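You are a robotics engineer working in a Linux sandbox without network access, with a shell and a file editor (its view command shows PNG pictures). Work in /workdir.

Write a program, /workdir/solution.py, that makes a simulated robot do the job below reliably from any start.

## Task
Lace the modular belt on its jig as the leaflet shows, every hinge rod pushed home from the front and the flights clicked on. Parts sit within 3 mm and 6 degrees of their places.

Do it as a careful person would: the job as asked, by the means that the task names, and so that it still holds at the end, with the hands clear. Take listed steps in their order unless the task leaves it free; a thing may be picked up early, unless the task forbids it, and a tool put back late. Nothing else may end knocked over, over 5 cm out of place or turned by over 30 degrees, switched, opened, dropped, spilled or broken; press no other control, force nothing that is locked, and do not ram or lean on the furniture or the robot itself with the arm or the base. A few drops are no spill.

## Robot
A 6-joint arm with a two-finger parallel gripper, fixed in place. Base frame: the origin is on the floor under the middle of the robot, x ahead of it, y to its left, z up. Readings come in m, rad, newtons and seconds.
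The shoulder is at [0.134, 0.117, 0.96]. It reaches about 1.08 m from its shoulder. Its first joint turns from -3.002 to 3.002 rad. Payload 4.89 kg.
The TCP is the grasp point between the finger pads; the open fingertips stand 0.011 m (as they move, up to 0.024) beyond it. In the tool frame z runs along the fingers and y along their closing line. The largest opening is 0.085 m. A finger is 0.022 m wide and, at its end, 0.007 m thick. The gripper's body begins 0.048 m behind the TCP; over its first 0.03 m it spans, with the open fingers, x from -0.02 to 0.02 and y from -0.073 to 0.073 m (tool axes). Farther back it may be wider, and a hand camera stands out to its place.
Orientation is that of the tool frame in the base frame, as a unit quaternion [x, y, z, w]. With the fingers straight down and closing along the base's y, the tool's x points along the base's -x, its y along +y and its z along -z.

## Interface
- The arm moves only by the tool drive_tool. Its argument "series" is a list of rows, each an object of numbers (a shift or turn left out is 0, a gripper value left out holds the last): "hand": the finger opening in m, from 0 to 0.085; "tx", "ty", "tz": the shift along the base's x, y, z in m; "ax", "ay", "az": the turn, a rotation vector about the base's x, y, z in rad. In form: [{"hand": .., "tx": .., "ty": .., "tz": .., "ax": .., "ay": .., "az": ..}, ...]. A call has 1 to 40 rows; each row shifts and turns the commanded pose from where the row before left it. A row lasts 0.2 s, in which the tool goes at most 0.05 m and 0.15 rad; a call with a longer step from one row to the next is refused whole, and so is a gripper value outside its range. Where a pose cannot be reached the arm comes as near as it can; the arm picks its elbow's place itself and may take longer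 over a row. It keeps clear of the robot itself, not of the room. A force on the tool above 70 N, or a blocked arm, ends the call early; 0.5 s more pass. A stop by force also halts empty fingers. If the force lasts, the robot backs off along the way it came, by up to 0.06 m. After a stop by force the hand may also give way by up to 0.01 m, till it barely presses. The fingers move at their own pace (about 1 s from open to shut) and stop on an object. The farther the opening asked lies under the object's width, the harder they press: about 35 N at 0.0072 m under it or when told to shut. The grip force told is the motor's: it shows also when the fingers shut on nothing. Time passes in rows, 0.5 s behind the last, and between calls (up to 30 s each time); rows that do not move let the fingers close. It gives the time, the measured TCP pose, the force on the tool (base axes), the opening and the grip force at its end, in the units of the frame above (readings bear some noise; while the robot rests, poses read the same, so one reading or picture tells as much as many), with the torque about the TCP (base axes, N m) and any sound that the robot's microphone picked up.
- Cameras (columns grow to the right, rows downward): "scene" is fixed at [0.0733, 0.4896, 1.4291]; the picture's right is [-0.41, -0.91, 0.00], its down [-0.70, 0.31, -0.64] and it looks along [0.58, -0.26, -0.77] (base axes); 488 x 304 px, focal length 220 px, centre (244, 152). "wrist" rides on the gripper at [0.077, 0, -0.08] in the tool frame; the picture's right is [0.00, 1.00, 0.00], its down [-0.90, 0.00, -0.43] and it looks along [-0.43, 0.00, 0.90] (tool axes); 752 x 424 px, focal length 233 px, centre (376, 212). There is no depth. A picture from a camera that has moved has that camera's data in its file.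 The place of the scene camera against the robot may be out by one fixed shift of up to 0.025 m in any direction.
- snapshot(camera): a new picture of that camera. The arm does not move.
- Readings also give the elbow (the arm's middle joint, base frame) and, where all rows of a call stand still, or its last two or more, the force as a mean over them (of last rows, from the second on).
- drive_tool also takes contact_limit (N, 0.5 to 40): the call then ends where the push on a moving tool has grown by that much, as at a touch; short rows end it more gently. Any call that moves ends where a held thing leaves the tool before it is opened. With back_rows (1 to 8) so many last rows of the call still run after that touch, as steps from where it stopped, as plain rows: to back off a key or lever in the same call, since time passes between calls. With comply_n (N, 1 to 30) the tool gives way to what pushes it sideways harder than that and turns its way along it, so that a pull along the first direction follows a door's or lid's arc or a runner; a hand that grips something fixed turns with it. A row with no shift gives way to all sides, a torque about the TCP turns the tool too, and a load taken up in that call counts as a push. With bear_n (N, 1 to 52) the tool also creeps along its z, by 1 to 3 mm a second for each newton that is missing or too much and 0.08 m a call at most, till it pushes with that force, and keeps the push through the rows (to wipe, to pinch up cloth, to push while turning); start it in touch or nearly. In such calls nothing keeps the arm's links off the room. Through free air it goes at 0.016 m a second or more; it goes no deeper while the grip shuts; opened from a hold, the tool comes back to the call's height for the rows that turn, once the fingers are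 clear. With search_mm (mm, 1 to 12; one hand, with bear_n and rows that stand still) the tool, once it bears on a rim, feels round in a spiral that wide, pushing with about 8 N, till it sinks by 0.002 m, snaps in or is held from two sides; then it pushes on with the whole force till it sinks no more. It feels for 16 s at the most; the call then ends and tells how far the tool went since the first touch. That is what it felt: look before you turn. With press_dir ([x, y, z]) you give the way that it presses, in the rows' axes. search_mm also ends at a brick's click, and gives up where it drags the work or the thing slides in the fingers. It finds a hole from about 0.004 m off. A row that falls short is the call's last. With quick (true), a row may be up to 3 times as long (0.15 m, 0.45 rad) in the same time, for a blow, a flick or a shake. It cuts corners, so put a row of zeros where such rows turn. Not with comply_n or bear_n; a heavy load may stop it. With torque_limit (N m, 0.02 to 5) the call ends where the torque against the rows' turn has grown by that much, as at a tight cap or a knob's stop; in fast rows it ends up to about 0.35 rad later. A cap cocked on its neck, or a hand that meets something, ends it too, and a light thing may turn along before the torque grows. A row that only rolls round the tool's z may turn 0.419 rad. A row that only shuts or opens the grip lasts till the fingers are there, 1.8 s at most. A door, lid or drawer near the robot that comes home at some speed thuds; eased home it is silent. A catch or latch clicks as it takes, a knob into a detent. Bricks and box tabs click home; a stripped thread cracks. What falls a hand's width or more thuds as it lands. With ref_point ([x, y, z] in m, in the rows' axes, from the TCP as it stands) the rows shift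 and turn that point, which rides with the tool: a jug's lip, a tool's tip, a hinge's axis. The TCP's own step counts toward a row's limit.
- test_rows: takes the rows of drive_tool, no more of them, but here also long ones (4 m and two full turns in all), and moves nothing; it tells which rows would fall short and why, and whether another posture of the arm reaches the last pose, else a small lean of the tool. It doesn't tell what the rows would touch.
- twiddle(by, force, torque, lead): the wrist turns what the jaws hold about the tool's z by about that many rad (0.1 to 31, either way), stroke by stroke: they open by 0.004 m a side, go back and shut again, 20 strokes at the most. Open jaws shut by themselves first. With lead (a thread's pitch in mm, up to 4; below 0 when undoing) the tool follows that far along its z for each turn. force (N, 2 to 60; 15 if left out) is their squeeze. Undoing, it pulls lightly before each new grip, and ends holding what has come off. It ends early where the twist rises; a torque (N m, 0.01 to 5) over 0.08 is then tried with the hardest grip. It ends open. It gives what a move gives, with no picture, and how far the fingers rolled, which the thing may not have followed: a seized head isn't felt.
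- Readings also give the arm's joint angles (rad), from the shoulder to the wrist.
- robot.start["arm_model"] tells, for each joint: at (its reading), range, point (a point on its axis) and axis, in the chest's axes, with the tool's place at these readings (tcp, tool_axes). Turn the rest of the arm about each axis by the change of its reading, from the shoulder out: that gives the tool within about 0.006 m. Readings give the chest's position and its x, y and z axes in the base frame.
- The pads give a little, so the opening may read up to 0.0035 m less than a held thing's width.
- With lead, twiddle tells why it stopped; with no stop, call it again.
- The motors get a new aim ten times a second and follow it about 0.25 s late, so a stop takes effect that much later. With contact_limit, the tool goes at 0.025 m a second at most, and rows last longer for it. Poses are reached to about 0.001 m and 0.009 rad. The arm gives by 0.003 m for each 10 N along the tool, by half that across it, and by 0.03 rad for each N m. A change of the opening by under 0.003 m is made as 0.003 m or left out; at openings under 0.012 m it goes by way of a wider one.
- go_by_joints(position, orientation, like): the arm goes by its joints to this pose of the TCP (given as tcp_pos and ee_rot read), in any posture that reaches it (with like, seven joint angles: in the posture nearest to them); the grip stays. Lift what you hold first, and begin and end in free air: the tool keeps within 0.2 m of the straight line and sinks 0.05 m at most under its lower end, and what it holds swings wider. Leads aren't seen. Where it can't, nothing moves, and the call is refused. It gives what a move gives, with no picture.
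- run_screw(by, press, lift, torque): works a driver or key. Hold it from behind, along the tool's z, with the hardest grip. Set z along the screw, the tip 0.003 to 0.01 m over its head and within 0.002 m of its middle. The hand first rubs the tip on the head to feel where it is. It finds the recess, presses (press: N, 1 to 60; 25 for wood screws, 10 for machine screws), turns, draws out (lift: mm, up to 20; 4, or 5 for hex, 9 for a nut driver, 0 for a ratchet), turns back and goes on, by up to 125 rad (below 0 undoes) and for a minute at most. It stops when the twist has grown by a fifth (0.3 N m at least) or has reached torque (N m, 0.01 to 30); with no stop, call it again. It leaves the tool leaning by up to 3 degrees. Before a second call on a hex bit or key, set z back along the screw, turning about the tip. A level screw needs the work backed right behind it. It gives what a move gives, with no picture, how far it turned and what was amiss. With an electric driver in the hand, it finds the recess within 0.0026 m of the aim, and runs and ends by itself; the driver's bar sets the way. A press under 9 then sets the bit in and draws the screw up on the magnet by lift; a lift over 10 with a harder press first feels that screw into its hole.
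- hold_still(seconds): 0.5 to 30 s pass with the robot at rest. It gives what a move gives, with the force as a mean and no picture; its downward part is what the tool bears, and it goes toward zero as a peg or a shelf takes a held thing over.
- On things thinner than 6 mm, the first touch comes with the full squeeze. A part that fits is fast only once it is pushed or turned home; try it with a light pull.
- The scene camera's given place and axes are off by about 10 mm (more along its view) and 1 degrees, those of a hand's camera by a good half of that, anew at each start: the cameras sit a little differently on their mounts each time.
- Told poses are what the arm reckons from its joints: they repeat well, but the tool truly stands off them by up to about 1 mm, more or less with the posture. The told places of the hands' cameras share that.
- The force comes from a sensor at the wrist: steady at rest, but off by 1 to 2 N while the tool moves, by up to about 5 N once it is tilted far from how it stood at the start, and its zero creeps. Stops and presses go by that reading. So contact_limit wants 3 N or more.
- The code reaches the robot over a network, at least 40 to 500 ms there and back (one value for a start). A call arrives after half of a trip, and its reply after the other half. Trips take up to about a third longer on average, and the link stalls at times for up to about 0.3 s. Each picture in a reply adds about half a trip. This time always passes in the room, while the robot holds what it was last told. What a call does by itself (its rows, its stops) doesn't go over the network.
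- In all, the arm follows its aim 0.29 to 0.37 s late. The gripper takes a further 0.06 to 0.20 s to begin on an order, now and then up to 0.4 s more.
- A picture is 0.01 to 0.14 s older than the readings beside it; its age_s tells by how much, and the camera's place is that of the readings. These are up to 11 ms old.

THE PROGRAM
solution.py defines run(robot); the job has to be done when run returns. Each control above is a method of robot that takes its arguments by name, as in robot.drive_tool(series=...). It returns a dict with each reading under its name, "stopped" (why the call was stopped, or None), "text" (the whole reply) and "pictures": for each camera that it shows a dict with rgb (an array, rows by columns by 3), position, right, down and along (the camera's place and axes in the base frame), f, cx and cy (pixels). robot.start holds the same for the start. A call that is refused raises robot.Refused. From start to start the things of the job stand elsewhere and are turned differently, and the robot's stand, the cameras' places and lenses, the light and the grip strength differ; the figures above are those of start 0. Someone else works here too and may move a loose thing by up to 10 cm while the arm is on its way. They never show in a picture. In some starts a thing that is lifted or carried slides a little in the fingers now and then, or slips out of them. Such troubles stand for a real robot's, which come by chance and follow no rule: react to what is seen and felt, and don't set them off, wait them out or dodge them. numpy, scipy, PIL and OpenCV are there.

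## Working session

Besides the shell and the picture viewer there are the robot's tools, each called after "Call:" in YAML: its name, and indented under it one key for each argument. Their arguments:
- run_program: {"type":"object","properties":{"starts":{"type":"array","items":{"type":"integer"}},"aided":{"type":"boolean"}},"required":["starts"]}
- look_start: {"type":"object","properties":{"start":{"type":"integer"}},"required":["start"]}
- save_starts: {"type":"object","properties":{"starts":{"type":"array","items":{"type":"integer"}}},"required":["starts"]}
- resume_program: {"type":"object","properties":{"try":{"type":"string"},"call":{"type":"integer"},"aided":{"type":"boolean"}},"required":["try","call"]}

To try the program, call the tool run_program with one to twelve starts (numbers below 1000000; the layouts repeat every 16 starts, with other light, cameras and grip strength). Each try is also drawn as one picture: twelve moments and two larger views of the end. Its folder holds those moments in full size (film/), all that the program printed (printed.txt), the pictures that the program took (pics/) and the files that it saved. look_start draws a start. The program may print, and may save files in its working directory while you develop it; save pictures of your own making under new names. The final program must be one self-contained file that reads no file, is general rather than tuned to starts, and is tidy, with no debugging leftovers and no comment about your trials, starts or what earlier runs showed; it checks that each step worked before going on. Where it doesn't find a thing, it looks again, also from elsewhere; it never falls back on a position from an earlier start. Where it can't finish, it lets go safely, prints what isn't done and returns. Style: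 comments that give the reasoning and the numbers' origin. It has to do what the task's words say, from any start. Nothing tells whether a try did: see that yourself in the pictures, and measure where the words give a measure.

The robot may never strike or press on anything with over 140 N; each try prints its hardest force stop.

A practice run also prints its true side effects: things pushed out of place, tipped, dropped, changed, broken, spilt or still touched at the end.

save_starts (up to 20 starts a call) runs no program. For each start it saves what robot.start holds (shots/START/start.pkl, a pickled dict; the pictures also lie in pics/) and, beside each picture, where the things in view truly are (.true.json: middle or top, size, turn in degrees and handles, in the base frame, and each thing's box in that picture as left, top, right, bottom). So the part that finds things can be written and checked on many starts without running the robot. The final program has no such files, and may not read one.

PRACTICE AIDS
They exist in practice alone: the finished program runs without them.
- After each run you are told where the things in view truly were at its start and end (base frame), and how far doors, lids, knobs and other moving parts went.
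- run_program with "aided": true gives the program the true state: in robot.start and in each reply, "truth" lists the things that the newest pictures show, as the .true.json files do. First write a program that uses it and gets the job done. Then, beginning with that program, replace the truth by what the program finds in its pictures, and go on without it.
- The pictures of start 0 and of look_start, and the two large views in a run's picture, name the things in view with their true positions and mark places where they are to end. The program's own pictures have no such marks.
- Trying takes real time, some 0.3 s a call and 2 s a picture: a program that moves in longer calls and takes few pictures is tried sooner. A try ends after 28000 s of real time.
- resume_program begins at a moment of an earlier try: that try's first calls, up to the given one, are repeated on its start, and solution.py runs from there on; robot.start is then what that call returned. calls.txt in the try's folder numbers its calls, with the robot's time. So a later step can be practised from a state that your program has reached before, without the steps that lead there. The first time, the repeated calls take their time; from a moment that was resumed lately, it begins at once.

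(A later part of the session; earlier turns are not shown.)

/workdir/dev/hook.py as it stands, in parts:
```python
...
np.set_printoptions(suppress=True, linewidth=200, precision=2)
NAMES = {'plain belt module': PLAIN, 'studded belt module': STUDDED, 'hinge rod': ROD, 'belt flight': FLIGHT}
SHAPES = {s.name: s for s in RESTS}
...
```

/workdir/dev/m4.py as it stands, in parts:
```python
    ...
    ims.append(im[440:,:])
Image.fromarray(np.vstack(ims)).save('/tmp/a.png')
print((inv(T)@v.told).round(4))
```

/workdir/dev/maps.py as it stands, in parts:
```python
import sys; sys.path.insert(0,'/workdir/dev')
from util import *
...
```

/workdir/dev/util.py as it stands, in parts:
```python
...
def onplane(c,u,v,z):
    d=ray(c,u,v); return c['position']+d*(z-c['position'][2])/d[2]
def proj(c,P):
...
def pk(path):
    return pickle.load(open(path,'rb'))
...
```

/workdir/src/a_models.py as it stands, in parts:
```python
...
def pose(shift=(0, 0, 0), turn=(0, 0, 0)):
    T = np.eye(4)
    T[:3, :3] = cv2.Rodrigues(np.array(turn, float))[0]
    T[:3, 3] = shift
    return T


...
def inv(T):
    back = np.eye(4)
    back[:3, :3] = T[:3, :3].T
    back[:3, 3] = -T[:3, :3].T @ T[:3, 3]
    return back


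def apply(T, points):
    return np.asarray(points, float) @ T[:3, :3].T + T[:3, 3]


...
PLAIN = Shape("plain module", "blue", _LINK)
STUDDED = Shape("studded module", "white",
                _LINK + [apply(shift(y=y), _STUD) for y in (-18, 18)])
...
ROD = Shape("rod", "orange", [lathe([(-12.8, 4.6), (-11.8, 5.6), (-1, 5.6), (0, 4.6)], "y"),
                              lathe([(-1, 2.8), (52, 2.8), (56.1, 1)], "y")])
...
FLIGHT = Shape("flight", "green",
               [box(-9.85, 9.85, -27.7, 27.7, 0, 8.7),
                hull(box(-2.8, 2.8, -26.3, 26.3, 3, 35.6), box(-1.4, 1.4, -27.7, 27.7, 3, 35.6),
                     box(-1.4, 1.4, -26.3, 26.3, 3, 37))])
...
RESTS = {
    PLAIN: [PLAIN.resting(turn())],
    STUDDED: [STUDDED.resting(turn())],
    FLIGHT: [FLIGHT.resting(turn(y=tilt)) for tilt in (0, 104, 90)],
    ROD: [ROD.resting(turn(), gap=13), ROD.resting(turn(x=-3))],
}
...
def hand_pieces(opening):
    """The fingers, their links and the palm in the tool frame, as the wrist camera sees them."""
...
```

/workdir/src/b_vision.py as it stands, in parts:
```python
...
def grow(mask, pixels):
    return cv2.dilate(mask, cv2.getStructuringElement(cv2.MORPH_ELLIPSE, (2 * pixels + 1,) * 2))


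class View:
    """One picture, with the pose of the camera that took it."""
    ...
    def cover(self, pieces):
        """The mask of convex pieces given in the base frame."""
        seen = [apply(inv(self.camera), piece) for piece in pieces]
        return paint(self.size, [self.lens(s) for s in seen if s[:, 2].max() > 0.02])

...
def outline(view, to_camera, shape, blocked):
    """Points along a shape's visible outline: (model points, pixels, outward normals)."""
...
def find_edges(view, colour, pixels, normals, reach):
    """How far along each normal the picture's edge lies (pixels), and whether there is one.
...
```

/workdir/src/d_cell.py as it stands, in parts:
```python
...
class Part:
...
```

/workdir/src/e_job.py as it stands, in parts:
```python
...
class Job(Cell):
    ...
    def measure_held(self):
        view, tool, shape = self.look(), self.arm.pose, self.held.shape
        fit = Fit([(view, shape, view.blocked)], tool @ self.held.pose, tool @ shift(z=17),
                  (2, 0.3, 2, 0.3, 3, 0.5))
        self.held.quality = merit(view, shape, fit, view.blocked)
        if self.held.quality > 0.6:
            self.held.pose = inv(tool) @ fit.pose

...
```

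```bash
cd /workdir && sed -e "s/mean force: \[[^]]*\] *|* *//; s/joints allow a turn about the tool's z of: \[[^]]*\]//; s/{'mean force.*//; s/{\"joints allow.*//" runs/007_start0/printed.txt | cut -c1-260 | head -290
```

```text
[0] > survey
[1]   drive3  t=1.4 p=[ 471.3 -101.5 1051. ] F=[-0.1  0.  -0.2] w=85.2/0.1  
[2]   drive22  t=6.7 p=[ 323.9  364.7 1059.9] F=[ 0.6 -0.1 -0.1] w=85.2/0.0  
[3]   snap 1
[3]   > locate_leaflet 14
[4]     drive14  t=11.3 p=[  0.2 -89.4 220.1] F=[0.5 0.2 0.2] w=85.2/0.0  
[5]     snap 2
[5]     leaflet [ 21.1 252.9 -24. ] -35.4418345816173
[5]   > calibrate
[6]     drive16  t=16.1 p=[  0.3   0.2 130.2] F=[-0.5  0.6  0.4] w=85.2/0.1  
[7]     snap 3
[8]     drive13  t=20.1 p=[ -0.2 -10.1  80.2] F=[0.4 0.8 0.4] w=85.2/0.1  
[9]     snap 4
[10]     drive21  t=25.8 p=[-39.6   0.3  79.7] F=[0.4 0.5 0. ] w=85.2/0.1  
[11]     snap 5
[12]     drive12  t=29.6 p=[-20.6   0.   80.8] F=[-0.8  1.1 -0.4] w=85.2/0.0  
[13]     snap 6
[14]     drive20  t=35.0 p=[ 0.9 19.6 79.8] F=[-0.7  0.4 -0.5] w=85.2/0.1  
[15]     snap 7
[16]     drive30  t=42.4 p=[19.1  1.4 79.5] F=[0.7 0.1 0.3] w=85.2/0.1  
[17]     snap 8
[18]     drive12  t=46.2 p=[40.2  0.3 80. ] F=[-0.4  0.5 -0.3] w=85.2/0.0  
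[19]     snap 9
[19]     jig [510.08 437.74 765.6 ] -44.98112344571663 mount [-4.22 -0.72 -3.  ] [ 0.23 -0.23  0.15]
[19]   > locate_leaflet
[20]     drive26  t=53.2 p=[ -0.1 -90.  220.1] F=[ 0.6  0.8 -0.3] w=85.2/0.1  
[21]     snap 10
[21]     leaflet [ 21.3 250.6 -24. ] -35.60078056430447
[21] > take_stock
[22]   drive3  t=55.3 p=[ -0.1 -90.  220.1] F=[0.6 0.6 0.1] w=85.2/0.1  
[23]   drive18  t=59.8 p=[259.6  -9.5 129.6] F=[-0.4  0.5  0.2] w=85.2/0.1  
[24]   snap 11
[25]   drive13  t=66.4 p=[239.7 129.5 150.1] F=[-0.1  0.3 -0.1] w=85.2/0.1  
[26]   snap 12
[27]   drive15  t=71.3 p=[  0.2 109.7 150.2] F=[ 0.1  0.4 -0.6] w=85.2/0.0  
[28]   snap 13
[29]   drive12  t=75.6 p=[-30.3 -20.  150.2] F=[ 0.1  0.9 -0.5] w=85.2/0.2  
[30]   snap 14
[31]   drive16  t=82.0 p=[-279.7  -19.6  149.8] F=[-0.3  0.6 -0.1] w=85.2/0.1  
[32]   snap 15
[33]   drive13  t=86.5 p=[-260.3  119.3  149.8] F=[ 0.4  0.4 -0.1] w=85.2/0.1  
[34]   snap 16
[35]   drive15  t=91.1 p=[-449.9    0.7  150.1] F=[ 0.3  0.8 -0.3] w=85.2/0.0  
[36]   snap 17
[37]   drive34  t=99.4 p=[451.   -0.3 149.9] F=[-0.2  0.4  0.1] w=85.2/0.1  
[38]   snap 18
[39]   drive22  t=105.5 p=[   0.5 -149.5  150.5] F=[ 0.1  0.5 -0.4] w=85.2/0.1  
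[40]   snap 19
[41]   drive16  t=111.0 p=[129.4  40.3 109.8] F=[-0.1  0.4 -0. ] w=85.2/0.1  
[42]   snap 20
[43]   drive16  t=116.3 p=[-139.7   40.1  110. ] F=[-0.1  0.4 -0.3] w=85.2/0.0  
[44]   snap 21
[44]   plain module q=0.94 at [-119.5  -75.9  -16.9] yaw 26.4 tilt 0
[44]   plain module q=0.88 at [ 62.   72.6 -17.1] yaw -262.9 tilt 1
[44]   plain module q=0.87 at [-271.2   30.8  -16.6] yaw -60.8 tilt 1
[44]   plain module q=0.83 at [-346.4  228.2  -17. ] yaw -68.0 tilt 0
[44]   studded module q=0.97 at [-280.4  -67.5  -13.9] yaw -42.9 tilt 1
[44]   studded module q=0.93 at [ -23.3 -109.9  -14. ] yaw -97.1 tilt 0
[44]   studded module q=0.89 at [-156.   123.4  -14. ] yaw -88.5 tilt 1
[44]   flight q=0.94 at [284.5  61.3  -5.6] yaw -250.8 tilt 1
[44]   flight q=0.90 at [402.7 -14.2  -5.7] yaw -241.0 tilt 1
[44]   flight q=0.87 at [153.3 137.6 -16.9] yaw -151.4 tilt 104
[44]   rod q=0.85 at [ 259.1 -117.6   -5.5] yaw -55.9 tilt 0
[44]   rod q=0.85 at [ 222.8 -114.3  -19.6] yaw -55.4 tilt 3
[44]   rod q=0.84 at [ 187.3 -107.1  -19.6] yaw -55.0 tilt 3
[44]   rod q=0.83 at [ 294.1 -127.6  -19.6] yaw -56.4 tilt 3
[44]   rod q=0.76 at [ 330.4 -131.6  -19.6] yaw -57.2 tilt 3
[44]   rod q=0.54 at [ 366.  -138.6  -19.8] yaw -234.8 tilt 3
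[44] > fit_part 0
[44]   > pick plain module q=0.88 at [ 62.   72.6 -17.1] yaw -262.9 tilt 1
[45]     drive20  t=122.5 p=[62.7 73.2 46.6] F=[-0.7  0.4  0.2] w=85.2/0.1  
[45]     > inspect plain module q=0.88 at [ 62.   72.6 -17.1] yaw -262.9 tilt 1
[46]       snap 22
[46]       plain module q=0.89 at [ 62.   72.7 -16.5] yaw -263.2 tilt 1 err [ 1.33 -0.7   2.14] yaw -0.2 tilt 0
[47]     drive3  t=125.0 p=[62.8 73.3 46.7] F=[-0.6  0.4 -0.1] w=72.5/0.1  
[48]     drive3  t=126.5 p=[61.9 72.9 46.7] F=[-0.  -0.1 -0.2] w=72.5/0.0  
[49]     drive11 {'contact_limit': 5} t=129.6 p=[61.2 73.   4.2] F=[0.1 0.4 0.2] w=72.5/0.0  
[50]     drive3  t=131.1 p=[62.  71.9  3.6] F=[ 0.8  0.5 -0.4] w=72.5/0.1  
[51]     drive3  t=132.6 p=[62.  73.5  4. ] F=[-0.1  0.5 -0.2] w=72.5/0.0  
[52]     drive3  t=134.1 p=[62.  72.9  4. ] F=[-0.3 -0.  -0.6] w=72.5/0.1  
[53]     drive3  t=136.2 p=[61.9 72.9  4.2] F=[-0.4  0.2 -0.2] w=55.9/34.3  
[54]     drive5  t=138.1 p=[61.8 72.5 46.7] F=[ 0.1  0.7 -1.2] w=55.9/34.6  
[54]     > measure_held
[55]       snap 23
[55]       held q=0.86 moved [-0.26 -0.27  0.41] rot [-0.12 -0.9  -0.18] err [ 1.33 -0.61  1.54] yaw -0.0 tilt 1
[55]   > lay_module 0
[56]     drive31  t=145.6 p=[-120.3    1.6   59.7] F=[ 0.7  0.4 -0.8] w=55.9/34.0  
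[56]     > measure_held
[57]       snap 24
[57]       held q=0.82 moved [-0.67  0.4  -0.42] rot [-0.09  3.    0.2 ] err [0.75 0.4  2.76] yaw -0.1 tilt 1
[58]     drive3  t=147.5 p=[-121.6   -0.5   45. ] F=[ 0.6  0.1 -0.4] w=55.9/34.5  
[59]     drive3  t=149.0 p=[-121.9    0.2   43.9] F=[ 0.6  0.5 -0.5] w=55.9/34.3  
[60]     drive3  t=150.5 p=[-121.7   -0.2   44.3] F=[ 0.1  0.4 -0.7] w=55.9/34.8  
[61]     drive20 {'contact_limit': 6} t=154.7 p=[-122.6    0.1   29.7] F=[-0.4  0.2  0.7] w=55.9/34.6  | stopped in row 17: the force on the tool changed by as much as was asked; the commanded pose now lies on the row's line, as far along as the tool got 
[62]     drive2 {'bear_n': 10, 'search_mm': 3} t=172.2 p=[-121.3   -1.    28.9] F=[-9.2 10.6  6.1] w=55.9/35.0  | the tool went since the first touch: [0.0, -0.0014, -0.0006] 
[62]     > let_go 0.07
[63]       drive3  t=174.5 p=[-121.5   -0.9   29. ] F=[ 0.6  0.8 -0.8] w=70.1/0.1  
[64]       drive5  t=176.4 p=[-117.7   -5.3   68. ] F=[ 0.5  0.4 -0.8] w=70.1/0.0  
[65]   snap 25
[65] > fit_part 1
[65]   > pick studded module q=0.93 at [ -23.3 -109.9  -14. ] yaw -97.1 tilt 0
[66]     drive29  t=183.6 p=[ -23.2 -109.8   42.2] F=[ 0.4  0.5 -0. ] w=70.1/0.0  
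[66]     > inspect studded module q=0.93 at [ -23.3 -109.9  -14. ] yaw -97.1 tilt 0
[67]       snap 26
[67]       studded module q=0.96 at [ -23.1 -110.   -13.9] yaw -97.1 tilt 1 err [ 0.99 -0.7   1.62] yaw -0.1 tilt 0
[68]     drive3  t=185.7 p=[ -23.2 -109.8   42.3] F=[ 0.2  0.5 -0.1] w=72.7/0.0  
[69]     drive3  t=187.2 p=[ -23.2 -109.8   42.3] F=[ 0.2  0.4 -0. ] w=72.7/0.2  
[70]     drive11 {'contact_limit': 5} t=190.3 p=[ -23.  -109.    -1.7] F=[0.4 0.4 0.1] w=72.7/0.1  
[71]     drive3  t=191.8 p=[ -23.2 -110.2   -0.7] F=[ 0.1  0.6 -0.3] w=72.7/0.0  
[72]     drive3  t=193.3 p=[ -23.3 -110.2   -0.7] F=[ 0.3  0.7 -0.1] w=72.7/0.0  
[73]     drive3  t=195.4 p=[ -23.4 -110.2   -0.7] F=[-0.2  0.6 -0.2] w=55.9/34.3  
[74]     drive5  t=197.3 p=[ -23.  -109.5   41.6] F=[ 0.4  0.4 -0.8] w=55.9/34.0  
[74]     > measure_held
[75]       snap 27
[75]       held q=0.94 moved [-0.6  -0.22  0.91] rot [-0.18 -0.67 -0.3 ] err [ 0.7  -0.97  1.31] yaw 0.1 tilt 0
[75]   > lay_module 1
[76]     drive15  t=201.6 p=[-79.4  -1.   55.4] F=[ 0.4  0.1 -0.6] w=55.9/33.9  
[76]     > measure_held
[77]       snap 28
[77]       held q=0.57 moved [-0. -0.  0.] rot [0. 0. 0.] err [ 1.05 -0.28  1.11] yaw 0.3 tilt 0
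[78]     drive3  t=203.5 p=[-79.7  -0.1  40.7] F=[ 0.6  0.1 -0.3] w=55.9/34.2  
[79]     drive21 {'contact_limit': 6} t=208.5 p=[-79.6  -0.1  23.5] F=[0.4 0.2 0.5] w=55.9/34.2  | stopped in row 21: the force on the tool changed by as much as was asked; the commanded pose now lies on the row's line, as far along as the tool got 
[79]     > let_go 0.07
[80]       drive3  t=210.4 p=[-79.6  -0.1  23.5] F=[ 0.5 -0.1 -0. ] w=70.3/0.2  
[81]       drive5  t=212.3 p=[-79.9  -0.5  66.2] F=[ 0.4  0.2 -0.3] w=70.3/0.1  
[82]   snap 29
[82] > fit_part 2
[82]   > pick plain module q=0.94 at [-119.5  -75.9  -16.9] yaw 26.4 tilt 0
[83]     drive25  t=218.6 p=[-119.4  -75.6   42.3] F=[0.1 0.  0.2] w=70.3/0.1  
[83]     > inspect plain module q=0.94 at [-119.5  -75.9  -16.9] yaw 26.4 tilt 0
[84]       snap 30
[84]       plain module q=0.87 at [-120.   -75.9  -16.6] yaw 26.7 tilt 0 err [ 0.55 -1.15  1.95] yaw -0.3 tilt 0
[85]     drive3  t=220.7 p=[-119.4  -75.6   42.4] F=[ 0.2  0.4 -0. ] w=73.7/0.0  
[86]     drive3  t=222.2 p=[-119.4  -75.6   42.4] F=[ 0.4  0.5 -0. ] w=73.7/0.2  
[87]     drive11 {'contact_limit': 5} t=225.3 p=[-120.   -76.3   -1.1] F=[ 0.   0.6 -0.1] w=73.7/0.0  
[88]     drive3  t=226.8 p=[-119.8  -75.6   -1. ] F=[ 0.1  0.8 -0.6] w=73.7/0.1  
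[89]     drive3  t=228.9 p=[-119.8  -75.4   -0.8] F=[-0.1  0.5  0.1] w=55.9/34.3  
[90]     drive5  t=230.8 p=[-119.4  -76.3   42.1] F=[ 0.5  0.5 -0.7] w=55.9/34.8  
[90]     > measure_held
[91]       snap 31
[91]       held q=0.63 moved [-0.52 -0.49  1.27] rot [0.36 0.13 0.01] err [ 2.11 -0.07  0.68] yaw -0.4 tilt 1
[91]   > lay_module 2
[92]     drive18  t=235.7 p=[-40.3  -0.1  55.6] F=[-0.3  0.6 -0.4] w=55.9/34.3  
[92]     > measure_held
[93]       snap 32
[93]       held q=0.80 moved [ 0.75  0.4  -1.14] rot [-0.07  3.6   0.01] err [ 0.3  -0.72  1.41] yaw 0.3 tilt 0
[94]     drive3  t=237.6 p=[-40.4   0.4  40.3] F=[-0.   0.7 -0.5] w=55.9/34.6  
[95]     drive3  t=239.0 p=[-40.5   0.6  39.2] F=[ 0.3  0.3 -0.3] w=55.9/35.0  
[96]     drive3  t=240.5 p=[-40.7   0.2  40.2] F=[ 0.5  0.6 -0.4] w=55.9/34.6  
[97]     drive3  t=242.0 p=[-40.1  -0.4  39.9] F=[ 0.5  0.6 -0.3] w=55.9/34.1  
[98]     drive21 {'contact_limit': 6} t=246.7 p=[-41.   -0.1  24.3] F=[ 0.1  1.1 -0.1] w=55.9/34.7  | stopped in row 20: the force on the tool changed by as much as was asked; the commanded pose now lies on the row's line, as far along as the tool got 
[98]     > let_go 0.07
[99]       drive3  t=248.7 p=[-41.1  -0.1  24.3] F=[ 0.1  0.8 -0.6] w=70.3/0.0  
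[100]       drive5  t=250.5 p=[-40.8  -0.4  66.9] F=[ 0.4  0.6 -0.6] w=70.3/0.1  
[101]   snap 33
[101] > fit_part 3
[101]   > pick studded module q=0.89 at [-156.   123.4  -14. ] yaw -88.5 tilt 1
[102]     drive27  t=257.2 p=[-156.4  123.2   42.1] F=[ 0.4  0.7 -0.2] w=70.3/0.0  
[102]     > inspect studded module q=0.89 at [-156.   123.4  -14. ] yaw -88.5 tilt 1
[103]       snap 34
[103]       studded module q=0.94 at [-156.6  123.8  -13.6] yaw -88.4 tilt 1 err [ 0.81 -0.98  1.97] yaw 0.6 tilt 0
[104]     drive3  t=260.0 p=[-156.4  123.2   42.2] F=[0.8 0.4 0.1] w=73.7/0.1  
[105]     drive3  t=261.5 p=[-156.7  124.1   42.2] F=[ 0.3  0.7 -0.2] w=73.7/0.2  
[106]     drive11 {'contact_limit': 5} t=264.6 p=[-156.5  123.8   -0.6] F=[ 0.4  0.5 -0. ] w=73.7/0.0  
[107]     drive3  t=266.6 p=[-156.5  123.8   -0.6] F=[0.4 0.8 0.2] w=55.9/33.8  
[108]     drive5  t=268.5 p=[-156.4  124.2   42.3] F=[ 0.5  0.9 -0.7] w=55.9/34.2  
[108]     > measure_held
[109]       snap 35
[109]       held q=0.92 moved [-0.45  0.04  0.95] rot [ 0.04 -0.28 -0.37] err [ 1.1  -0.31  1.23] yaw -0.2 tilt 0
[109]   > lay_module 3
[110]     drive17  t=273.2 p=[ 0.5 -0.1 54.4] F=[-0.1  0.6 -0.6] w=55.9/34.4  
[110]     > measure_held
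[111]       snap 36
[111]       held q=0.42 moved [-0. -0.  0.] rot [0. 0. 0.] err [ 1.01 -0.23  1.43] yaw 0.1 tilt 1
[112]     drive3  t=275.1 p=[ 0.6 -0.1 40. ] F=[ 0.3  0.6 -0.4] w=55.9/34.8  
[113]     drive20 {'contact_limit': 6} t=280.0 p=[ 0.4 -0.1 23.3] F=[-0.2 -0.1  4.6] w=55.9/34.0  
[113]     > let_go 0.07
[114]       drive3  t=282.3 p=[ 0.4 -0.1 23.3] F=[ 0.4  0.6 -0.2] w=70.3/0.0  
[115]       drive5  t=284.2 p=[ 0.4 -0.3 63.9] F=[ 0.4  0.9 -0.8] w=70.3/0.0  
[116]   snap 37
[116] > fit_part 7
[116]   > pick rod q=0.84 at [ 187.3 -107.1  -19.6] yaw -55.0 tilt 3
[117]     drive32  t=291.9 p=[ 182.5 -141.1   44.8] F=[ 0.2  0.8 -0.1] w=70.3/0.0  
[117]     > inspect rod q=0.84 at [ 187.3 -107.1  -19.6] yaw -55.0 tilt 3
[118]       snap 38
[118]       rod q=0.85 at [ 192.3 -104.2   -5.8] yaw -56.0 tilt 0 err [ 1.45 -0.87  0.87] yaw 0.0 tilt 0
[119]     drive9  t=295.3 p=[ 185.4 -137.7   55.8] F=[-0.   0.8 -0.8] w=70.3/0.0  
[119]     > inspect rod q=0.85 at [ 192.3 -104.2   -5.8] yaw -56.0 tilt 0
[120]       snap 39
[120]       rod q=0.89 at [ 192.2 -104.4   -6.1] yaw -56.0 tilt 1 err [ 1.19 -0.97  0.62] yaw -0.0 tilt 0
[121]     drive3  t=297.9 p=[ 185.4 -137.7   55.8] F=[ 0.2  0.4 -0.4] w=22.3/0.0  
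[122]     drive3  t=299.3 p=[ 185.4 -137.6   55.8] F=[ 0.2  0.4 -0.4] w=22.3/0.1  
[123]     drive11 {'contact_limit': 5} t=302.4 p=[ 185.5 -137.5   12.7] F=[ 0.3  0.3 -0.7] w=22.3/0.0  
[124]     drive3  t=303.9 p=[ 186.  -138.4   12.9] F=[ 0.4  0.6 -0.6] w=22.3/0.1  
[125]     drive3  t=305.4 p=[ 185.5 -137.3   12.9] F=[ 0.2  0.4 -0.2] w=22.3/0.1  
[126]     drive3  t=306.9 p=[ 185.9 -138.3   12.9] F=[0.6 0.4 0.2] w=22.3/0.1  
[127]     drive3  t=308.8 p=[ 185.8 -138.2   12.9] F=[ 0.1  0.4 -0.2] w=10.8/35.3  
[128]     drive5  t=310.7 p=[ 185.3 -138.4   56. ] F=[ 0.4  0.1 -0.6] w=10.8/35.2  
[128]     > measure_held
[129]       snap 40
[129]       held q=0.76 moved [-0.22 -0.26 -0.45] rot [ 0.01 -1.27 -0.32] err [ 0.99 -0.37  1.12] yaw 0.0 tilt 0
[129]   > push_rod 7
[130]     drive17  t=315.4 p=[-100.4 -100.6   50.3] F=[ 0.2  0.8 -0.3] w=10.8/34.6  
[130]     > measure_held
[131]       snap 41
[131]       held q=0.80 moved [-0.49 -0.12  1.21] rot [0.   1.28 0.04] err [ 1.92 -0.18  0.14] yaw -0.0 tilt 0
[132]     drive7 {'contact_limit': 5} t=318.0 p=[-100.1 -101.8   25.7] F=[ 0.3  0.4 -0.1] w=10.8/34.7  
[133]     drive3  t=319.5 p=[-100.3 -100.7   25.7] F=[ 0.3  0.8 -0.3] w=10.8/34.7  
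[134]     drive3  t=321.0 p=[-101.2 -101.6   26.5] F=[ 0.1  0.8 -0.7] w=10.8/34.0  
[135]     drive3  t=322.5 p=[-100.4 -101.7   26.6] F=[ 0.3  0.4 -0.4] w=10.8/34.9  
[136]     snap 42
[137]     drive32 {'contact_limit': 20} t=330.1 p=[-100.4  -39.9   25.6] F=[ 0.8 -4.  -0.1] w=10.8/34.5  
[138]     snap 43
[138]     > let_go 0.024
[139]       drive3  t=332.8 p=[-100.4  -40.    25.5] F=[ 0.3  0.6 -0.5] w=23.5/0.1  
[140]       drive5  t=334.7 p=[-99.9 -38.4  68.8] F=[ 0.4  1.1 -0.6] w=23.5/0.1  
[141]   snap 44
[141] > fit_part 8
[141]   > pick rod q=0.85 at [ 222.8 -114.3  -19.6] yaw -55.4 tilt 3
[142]     drive18  t=339.5 p=[ 216.  -147.7   45.1] F=[ 0.6  0.5 -0. ] w=23.5/0.1  
[142]     > inspect rod q=0.85 at [ 222.8 -114.3  -19.6] yaw -55.4 tilt 3
[143]       snap 45
[143]       rod q=0.85 at [ 225.6 -111.4   -5.7] yaw -55.9 tilt 1 err [ 0.92 -0.48  0.95] yaw 0.1 tilt 0
[144]     drive9  t=342.8 p=[ 219.7 -145.    55.9] F=[ 0.1  0.2 -0.7] w=23.5/0.0  
[144]     > inspect rod q=0.85 at [ 225.6 -111.4   -5.7] yaw -55.9 tilt 1
[145]       snap 46
[145]       rod q=0.83 at [ 226.  -111.5   -5.8] yaw -55.9 tilt 1 err [ 1.09 -0.89  0.91] yaw 0.1 tilt 0
[146]     drive3  t=344.8 p=[ 219.7 -145.    55.9] F=[-0.1  0.1 -0.8] w=23.5/0.0  
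[147]     drive3  t=346.3 p=[ 219.7 -145.    55.9] F=[ 0.3 -0.  -0.4] w=23.5/0.1  
[148]     drive11 {'contact_limit': 5} t=349.4 p=[ 219.  -145.1   13.2] F=[ 0.1  0.8 -0.1] w=23.5/0.1  
[149]     drive3  t=350.9 p=[ 220.  -144.5   13.1] F=[-0.1  0.8 -0.2] w=23.5/0.1  
[150]     drive3  t=352.4 p=[ 219.1 -145.    12.2] F=[ 0.2  0.4 -0.3] w=23.5/0.0  
[151]     drive3  t=353.9 p=[ 219.1 -144.7   13.1] F=[ 0.3  0.8 -0.3] w=23.5/0.1  
[152]     drive3  t=355.9 p=[ 220.  -144.4   13.2] F=[-0.5  0.6 -0.1] w=10.8/35.2  
[153]     drive5  t=357.9 p=[ 219.3 -145.8   56. ] F=[ 0.3  0.7 -0.6] w=10.8/35.1  
[153]     > measure_held
[154]       snap 47
[154]       held q=0.79 moved [ 0.21 -0.38 -0.06] rot [ 0.01 -1.29  0.04] err [ 0.52 -0.8   1.11] yaw -0.1 tilt 1
[154]   > push_rod 8
[155]     drive17  t=362.5 p=[ -60.8 -100.1   50.9] F=[-0.1  0.3 -0.2] w=10.8/35.2  
[155]     > measure_held
[156]       snap 48
[156]       held q=0.75 moved [ 0.55  0.01 -0.58] rot [ 0.01  1.35 -0.16] err [ 1.   -0.93  1.9 ] yaw 0.1 tilt 1
[157]     drive7 {'contact_limit': 5} t=365.2 p=[-60.6 -99.2  24.7] F=[ 0.5  0.4 -0.2] w=10.8/34.8  
[158]     drive3  t=366.7 p=[ -60.3 -100.3   25. ] F=[ 0.5  0.8 -0.1] w=10.8/34.4  
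[159]     drive3  t=368.2 p=[ -60.4 -100.3   25. ] F=[ 0.2  0.5 -0.6] w=10.8/34.3  
[160]     drive3  t=369.7 p=[-60.7 -99.1  24.9] F=[ 0.6  0.3 -0.1] w=10.8/35.4  
[161]     snap 49
[162]     drive32 {'contact_limit': 20} t=377.3 p=[-60.  -39.4  24.9] F=[  1.8 -12.2   4.9] w=10.8/35.1  
[163]     snap 50
[163]     > let_go 0.024
[164]       drive3  t=380.4 p=[-60.1 -39.5  25. ] F=[ 0.1  0.3 -0.4] w=23.5/0.0  
[165]       drive5  t=382.2 p=[-60.5 -35.8  67.7] F=[ 0.1  0.6 -0.6] w=23.5/0.1  
[166]   snap 51
[166] > fit_part 13
[166]   > pick flight q=0.87 at [153.3 137.6 -16.9] yaw -151.4 tilt 104
[167]     drive17  t=386.9 p=[156.7 147.8  41.6] F=[ 0.3  0.3 -0.3] w=23.5/0.0  
[167]     > inspect flight q=0.87 at [153.3 137.6 -16.9] yaw -151.4 tilt 104
[168]       snap 52
[168]       flight q=0.91 at [153.3 138.1 -16.4] yaw -151.5 tilt 104 err [ 1.13 -0.97  2.35] yaw 0.5 tilt 104
[169]     drive3  t=389.7 p=[156.8 147.9  41.3] F=[ 0.3  0.4 -0.5] w=72.0/0.2  
[170]     drive3  t=391.2 p=[156.5 148.9  41.4] F=[ 0.2  0.6 -0.7] w=72.0/0.0  
[171]     drive11 {'contact_limit': 5} t=394.3 p=[156.2 149.   -1. ] F=[ 0.1  0.7 -0. ] w=72.0/0.0  
[172]     drive3  t=396.4 p=[156.2 148.9  -1. ] F=[0.6 0.8 0.1] w=55.9/34.4  
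[173]     drive5  t=398.2 p=[156.7 148.9  41.6] F=[ 0.2  0.8 -1. ] w=55.9/34.8  
[173]     > measure_held
[174]       snap 53
[174]       held q=0.96 moved [-0.94 -0.04  1.36] rot [-0.14 -0.98  0.19] err [0.95 0.33 0.77] yaw 0.2 tilt 103
[174]   > click_flight 13
[174]     !! Trouble in click_flight : there is no clear way for the arm
[174]   !! Trouble in fit_part : there is no clear way for the arm
Traceback (most recent call last):
  File "solution.py", line 1236, in run
    _run(Spy(robot))
    ~~~~^^^^^^^^^^^^
  File "solution.py", line 1245, in _run
    job.fit_part(index)
    ~~~~~~~~~~~~^^^^^^^
  File "solution.py", line 1207, in g
    out = f(self, *a, **k)
  File "solution.py", line 1126, in fit_part
    {ROD: self.push_rod, FLIGHT: self.click_flight}.get(shape, self.lay_module)(index)
    ~~~~~~~~~~~~~~~~~~~~~~~~~~~~~~~~~~~~~~~~~~~~~~~~~~~~~~~~~~~~~~~~~~~~~~~~~~~^^^^^^^
  File "solution.py", line 1207, in g
    out = f(self, *a, **k)
  File "solution.py", line 1114, in click_flight
    self.travel(raised(place @ inv(self.held.pose), 25))
    ~~~~~~~~~~~^^^^^^^^^^^^^^^^^^^^^^^^^^^^^^^^^^^^^^^^^
  File "solution.py", line 843, in travel
    raise Trouble("there is no clear way for the arm")
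```

```bash
cd /workdir && ls runs/007_start0/pics | head -8 && cat > dev/off.py <<'E'
# offline access to a run's pictures with the program's state
import sys,glob,os,pickle; sys.path.insert(0,'/workdir/dev')
from util import pk,json,Image,cam
exec(''.join(open(f).read() for f in sorted(glob.glob('/workdir/src/[a-z]_*.py'))))
np.set_printoptions(suppress=True,linewidth=200,precision=2)
SHAPES={s.name:s for s in RESTS}
NAMES = {'plain belt module': PLAIN, 'studded belt module': STUDDED, 'hinge rod': ROD, 'belt flight': FLIGHT}
class FakeArm:
    pass
def rundir(r): return r if isinstance(r,str) else glob.glob(f'/workdir/runs/{r:03d}_*')[0]
def load(r,call,slack=3):
    r=rundir(r); d=pk(f'{r}/s{call:03d}.pkl')
    fs=sorted(f for f in glob.glob(f'{r}/pics/*_wrist.png'))
    best=min(fs,key=lambda f:(round(float(np.linalg.norm(np.array(json.load(open(f[:-4]+'.json'))['position'])-d['pic']['position'])),4),abs(int(os.path.basename(f).split('_')[0])-d['n'])))
    pic=dict(d['pic']); pic['rgb']=np.array(Image.open(best).convert('RGB'))
    job=Job.__new__(Job); job.__dict__.update(d['state'])
    job.loose=[Part(SHAPES[n],T,q) for n,T,q in d['state']['loose']]
    h=d['state']['held']; job.held=h and Part(SHAPES[h[0]],*h[1:])
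    job.arm=FakeArm(); job.arm.pose=d['tool']; job.arm.width=d['width']
    v=View(pic,job.mount); v.blocked=grow(v.cover([apply(d['tool'],p) for p in hand_pieces(d['width'])]),slack)
    v.raw=pic['rgb']; v.truth=d['truth']; v.file=best
    job.look=lambda *a:v
    return job,v
def draw(v,items=(),box=None,k=3,mask=None,edges=True):
    box=box or (0,0,752,424)
    im=v.raw.copy()
    if mask is not None: im[mask>0]=(im[mask>0]*0.7+[60,0,60]).astype(np.uint8)
    im=cv2.resize(im[box[1]:box[3],box[0]:box[2]],None,fx=k,fy=k,interpolation=cv2.INTER_CUBIC)
    for shape,T in items:
        pts,px,n=outline(v,inv(v.camera)@T,shape,v.blocked if mask is None else mask)
        if not len(px): continue
        off,good=find_edges(v,shape.colour,px,n,2)
        for p,o,g,nn in zip(px,off,good,n):
            q=((p+0.5-box[:2])*k-0.5).round().astype(int); cv2.circle(im,tuple(int(a) for a in q),1,(0,255,0) if g and abs(o)<0.8 else (255,255,0) if g else (255,0,0),-1)
    return im[::-1,::-1].copy()
def save(ims,cols,out='/tmp/a.png',labels=None):
    ims=list(ims)
    if labels:
        for im,l in zip(ims,labels): cv2.putText(im,str(l),(4,16),0,0.55,(0,0,0),3); cv2.putText(im,str(l),(4,16),0,0.55,(255,255,255),1)
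    while len(ims)%cols: ims.append(np.zeros_like(ims[0]))
    Image.fromarray(np.vstack([np.hstack(ims[i:i+cols]) for i in range(0,len(ims),cols)])).save(out)
E
cat > /tmp/a.py <<'E'
exec(open('/workdir/dev/off.py').read())
ims=[];cs=(55,57,75,77,91,93,111,129,131)
for c in cs:
    job,v=load(7,c); job.measure_held()
    ims.append(draw(v,[(job.held.shape,job.arm.pose@job.held.pose)],(276,190,476,370),3,v.blocked))
save(ims,3,labels=cs)
E
python3 /tmp/a.py
```

```text
000_scene.json
000_scene.png
000_wrist.json
000_wrist.png
004_wrist.json
004_wrist.png
006_wrist.json
006_wrist.png
```

View /tmp/a.png

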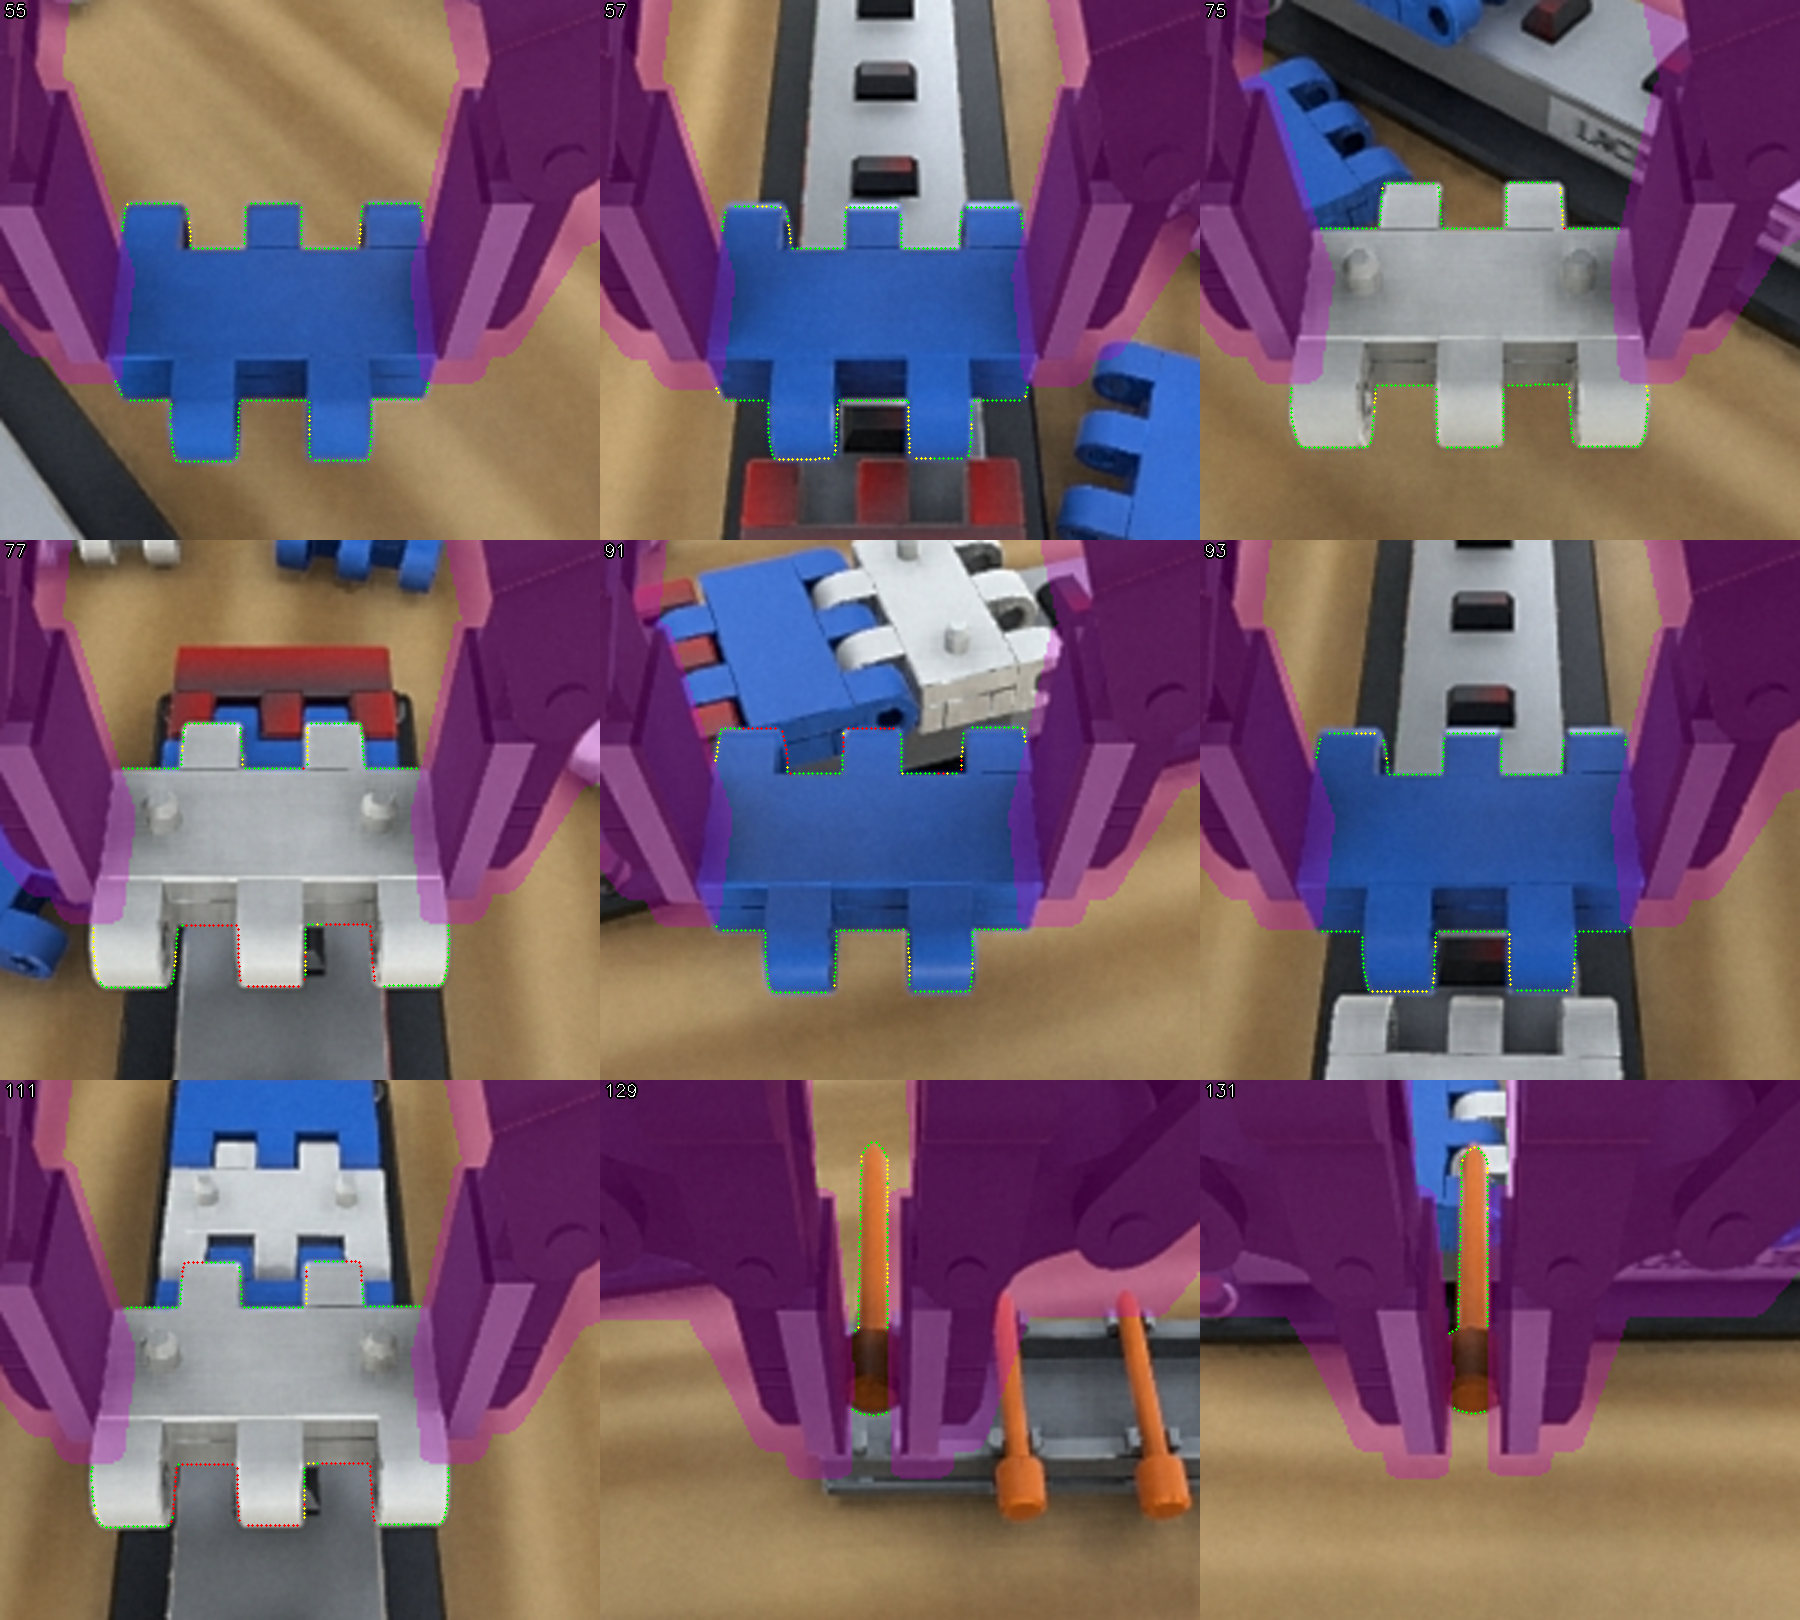

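```bash
cd /workdir && cat > /tmp/a.py <<'E'
exec(open('/workdir/dev/off.py').read())
ims=[];cs=(136,138,141,161,163,166)
for c in cs:
    job,v=load(7,c)
    ims.append(draw(v,[],(226,130,526,370),2))
    if v.truth: print(c,[(t['name'][:6],(apply(inv(job.jig),t['centre'])*1e3).round(1),t['yaw'],t['tilt']) for t in (v.truth['things'] if isinstance(v.truth,dict) else v.truth) if abs(apply(inv(job.jig),t['centre'])[1])<0.09 and abs(apply(inv(job.jig),t['centre'])[0])<0.15])
save(ims,3,labels=cs)
E
python3 /tmp/a.py
```

```text
136 [('plain ', array([-40.5,  -0.6,   5.4]), -45.0, 0), ('studde', array([-0.9, -0.6,  8.4]), -45.0, 0), ('studde', array([-80.8,   0.2,   8.4]), -46.0, 0), ('plain ', array([-121.2,   -0.5,    5.5]), -45.0, 0), ('hinge ', array([-100.7,  -67.7,    7.5]), -45.0, 1)]
138 [('plain ', array([-40.5,  -0.6,   5.4]), -45.0, 0), ('studde', array([-0.9, -0.6,  8.4]), -45.0, 0), ('studde', array([-80.8,   0.2,   8.4]), -46.0, 0), ('plain ', array([-120.4,    0.2,    5.5]), -43.0, 0), ('hinge ', array([-100.6,   -5.5,    5.5]), -45.0, 1)]
141 [('plain ', array([-40.5,  -0.6,   5.4]), -45.0, 0), ('studde', array([-0.9, -0.6,  8.4]), -45.0, 0), ('studde', array([-80.8,   0.2,   8.4]), -46.0, 0), ('plain ', array([-121.2,   -0.5,    5.5]), -43.0, 0), ('hinge ', array([-100.6,   -6.9,    4.5]), -43.0, 0)]
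161 [('plain ', array([-40.5,  -0.6,   5.4]), -45.0, 0), ('studde', array([-0.9, -0.6,  8.4]), -45.0, 0), ('studde', array([-80.8,   0.2,   8.4]), -46.0, 0), ('plain ', array([-121.2,   -0.5,    5.5]), -43.0, 0), ('hinge ', array([-100.6,   -6.9,    4.5]), -43.0, 0), ('hinge ', array([-61.1, -64.9,   5.5]), -45.0, 1)]
163 [('plain ', array([-41.2,   0.1,   5.4]), -45.0, 0), ('studde', array([-0.9, -0.6,  8.4]), -45.0, 0), ('studde', array([-80.8,   0.2,   8.4]), -44.0, 0), ('plain ', array([-121.2,   -0.5,    5.5]), -43.0, 0), ('hinge ', array([-100.6,   -6.9,    4.5]), -42.0, 0), ('hinge ', array([-60.3,  -6.2,   4.4]), -45.0, 1)]
166 [('plain ', array([-41.2,   0.1,   5.4]), -45.0, 0), ('studde', array([-0.9, -0.6,  8.4]), -46.0, 0), ('studde', array([-81.6,  -0.6,   8.4]), -45.0, 0), ('plain ', array([-121.2,   -0.5,    5.5]), -44.0, 0), ('hinge ', array([-100.6,   -6.9,    4.5]), -43.0, 0), ('hinge ', array([-61. ,  -6.9,   4.4]), -45.0, 0)]
```

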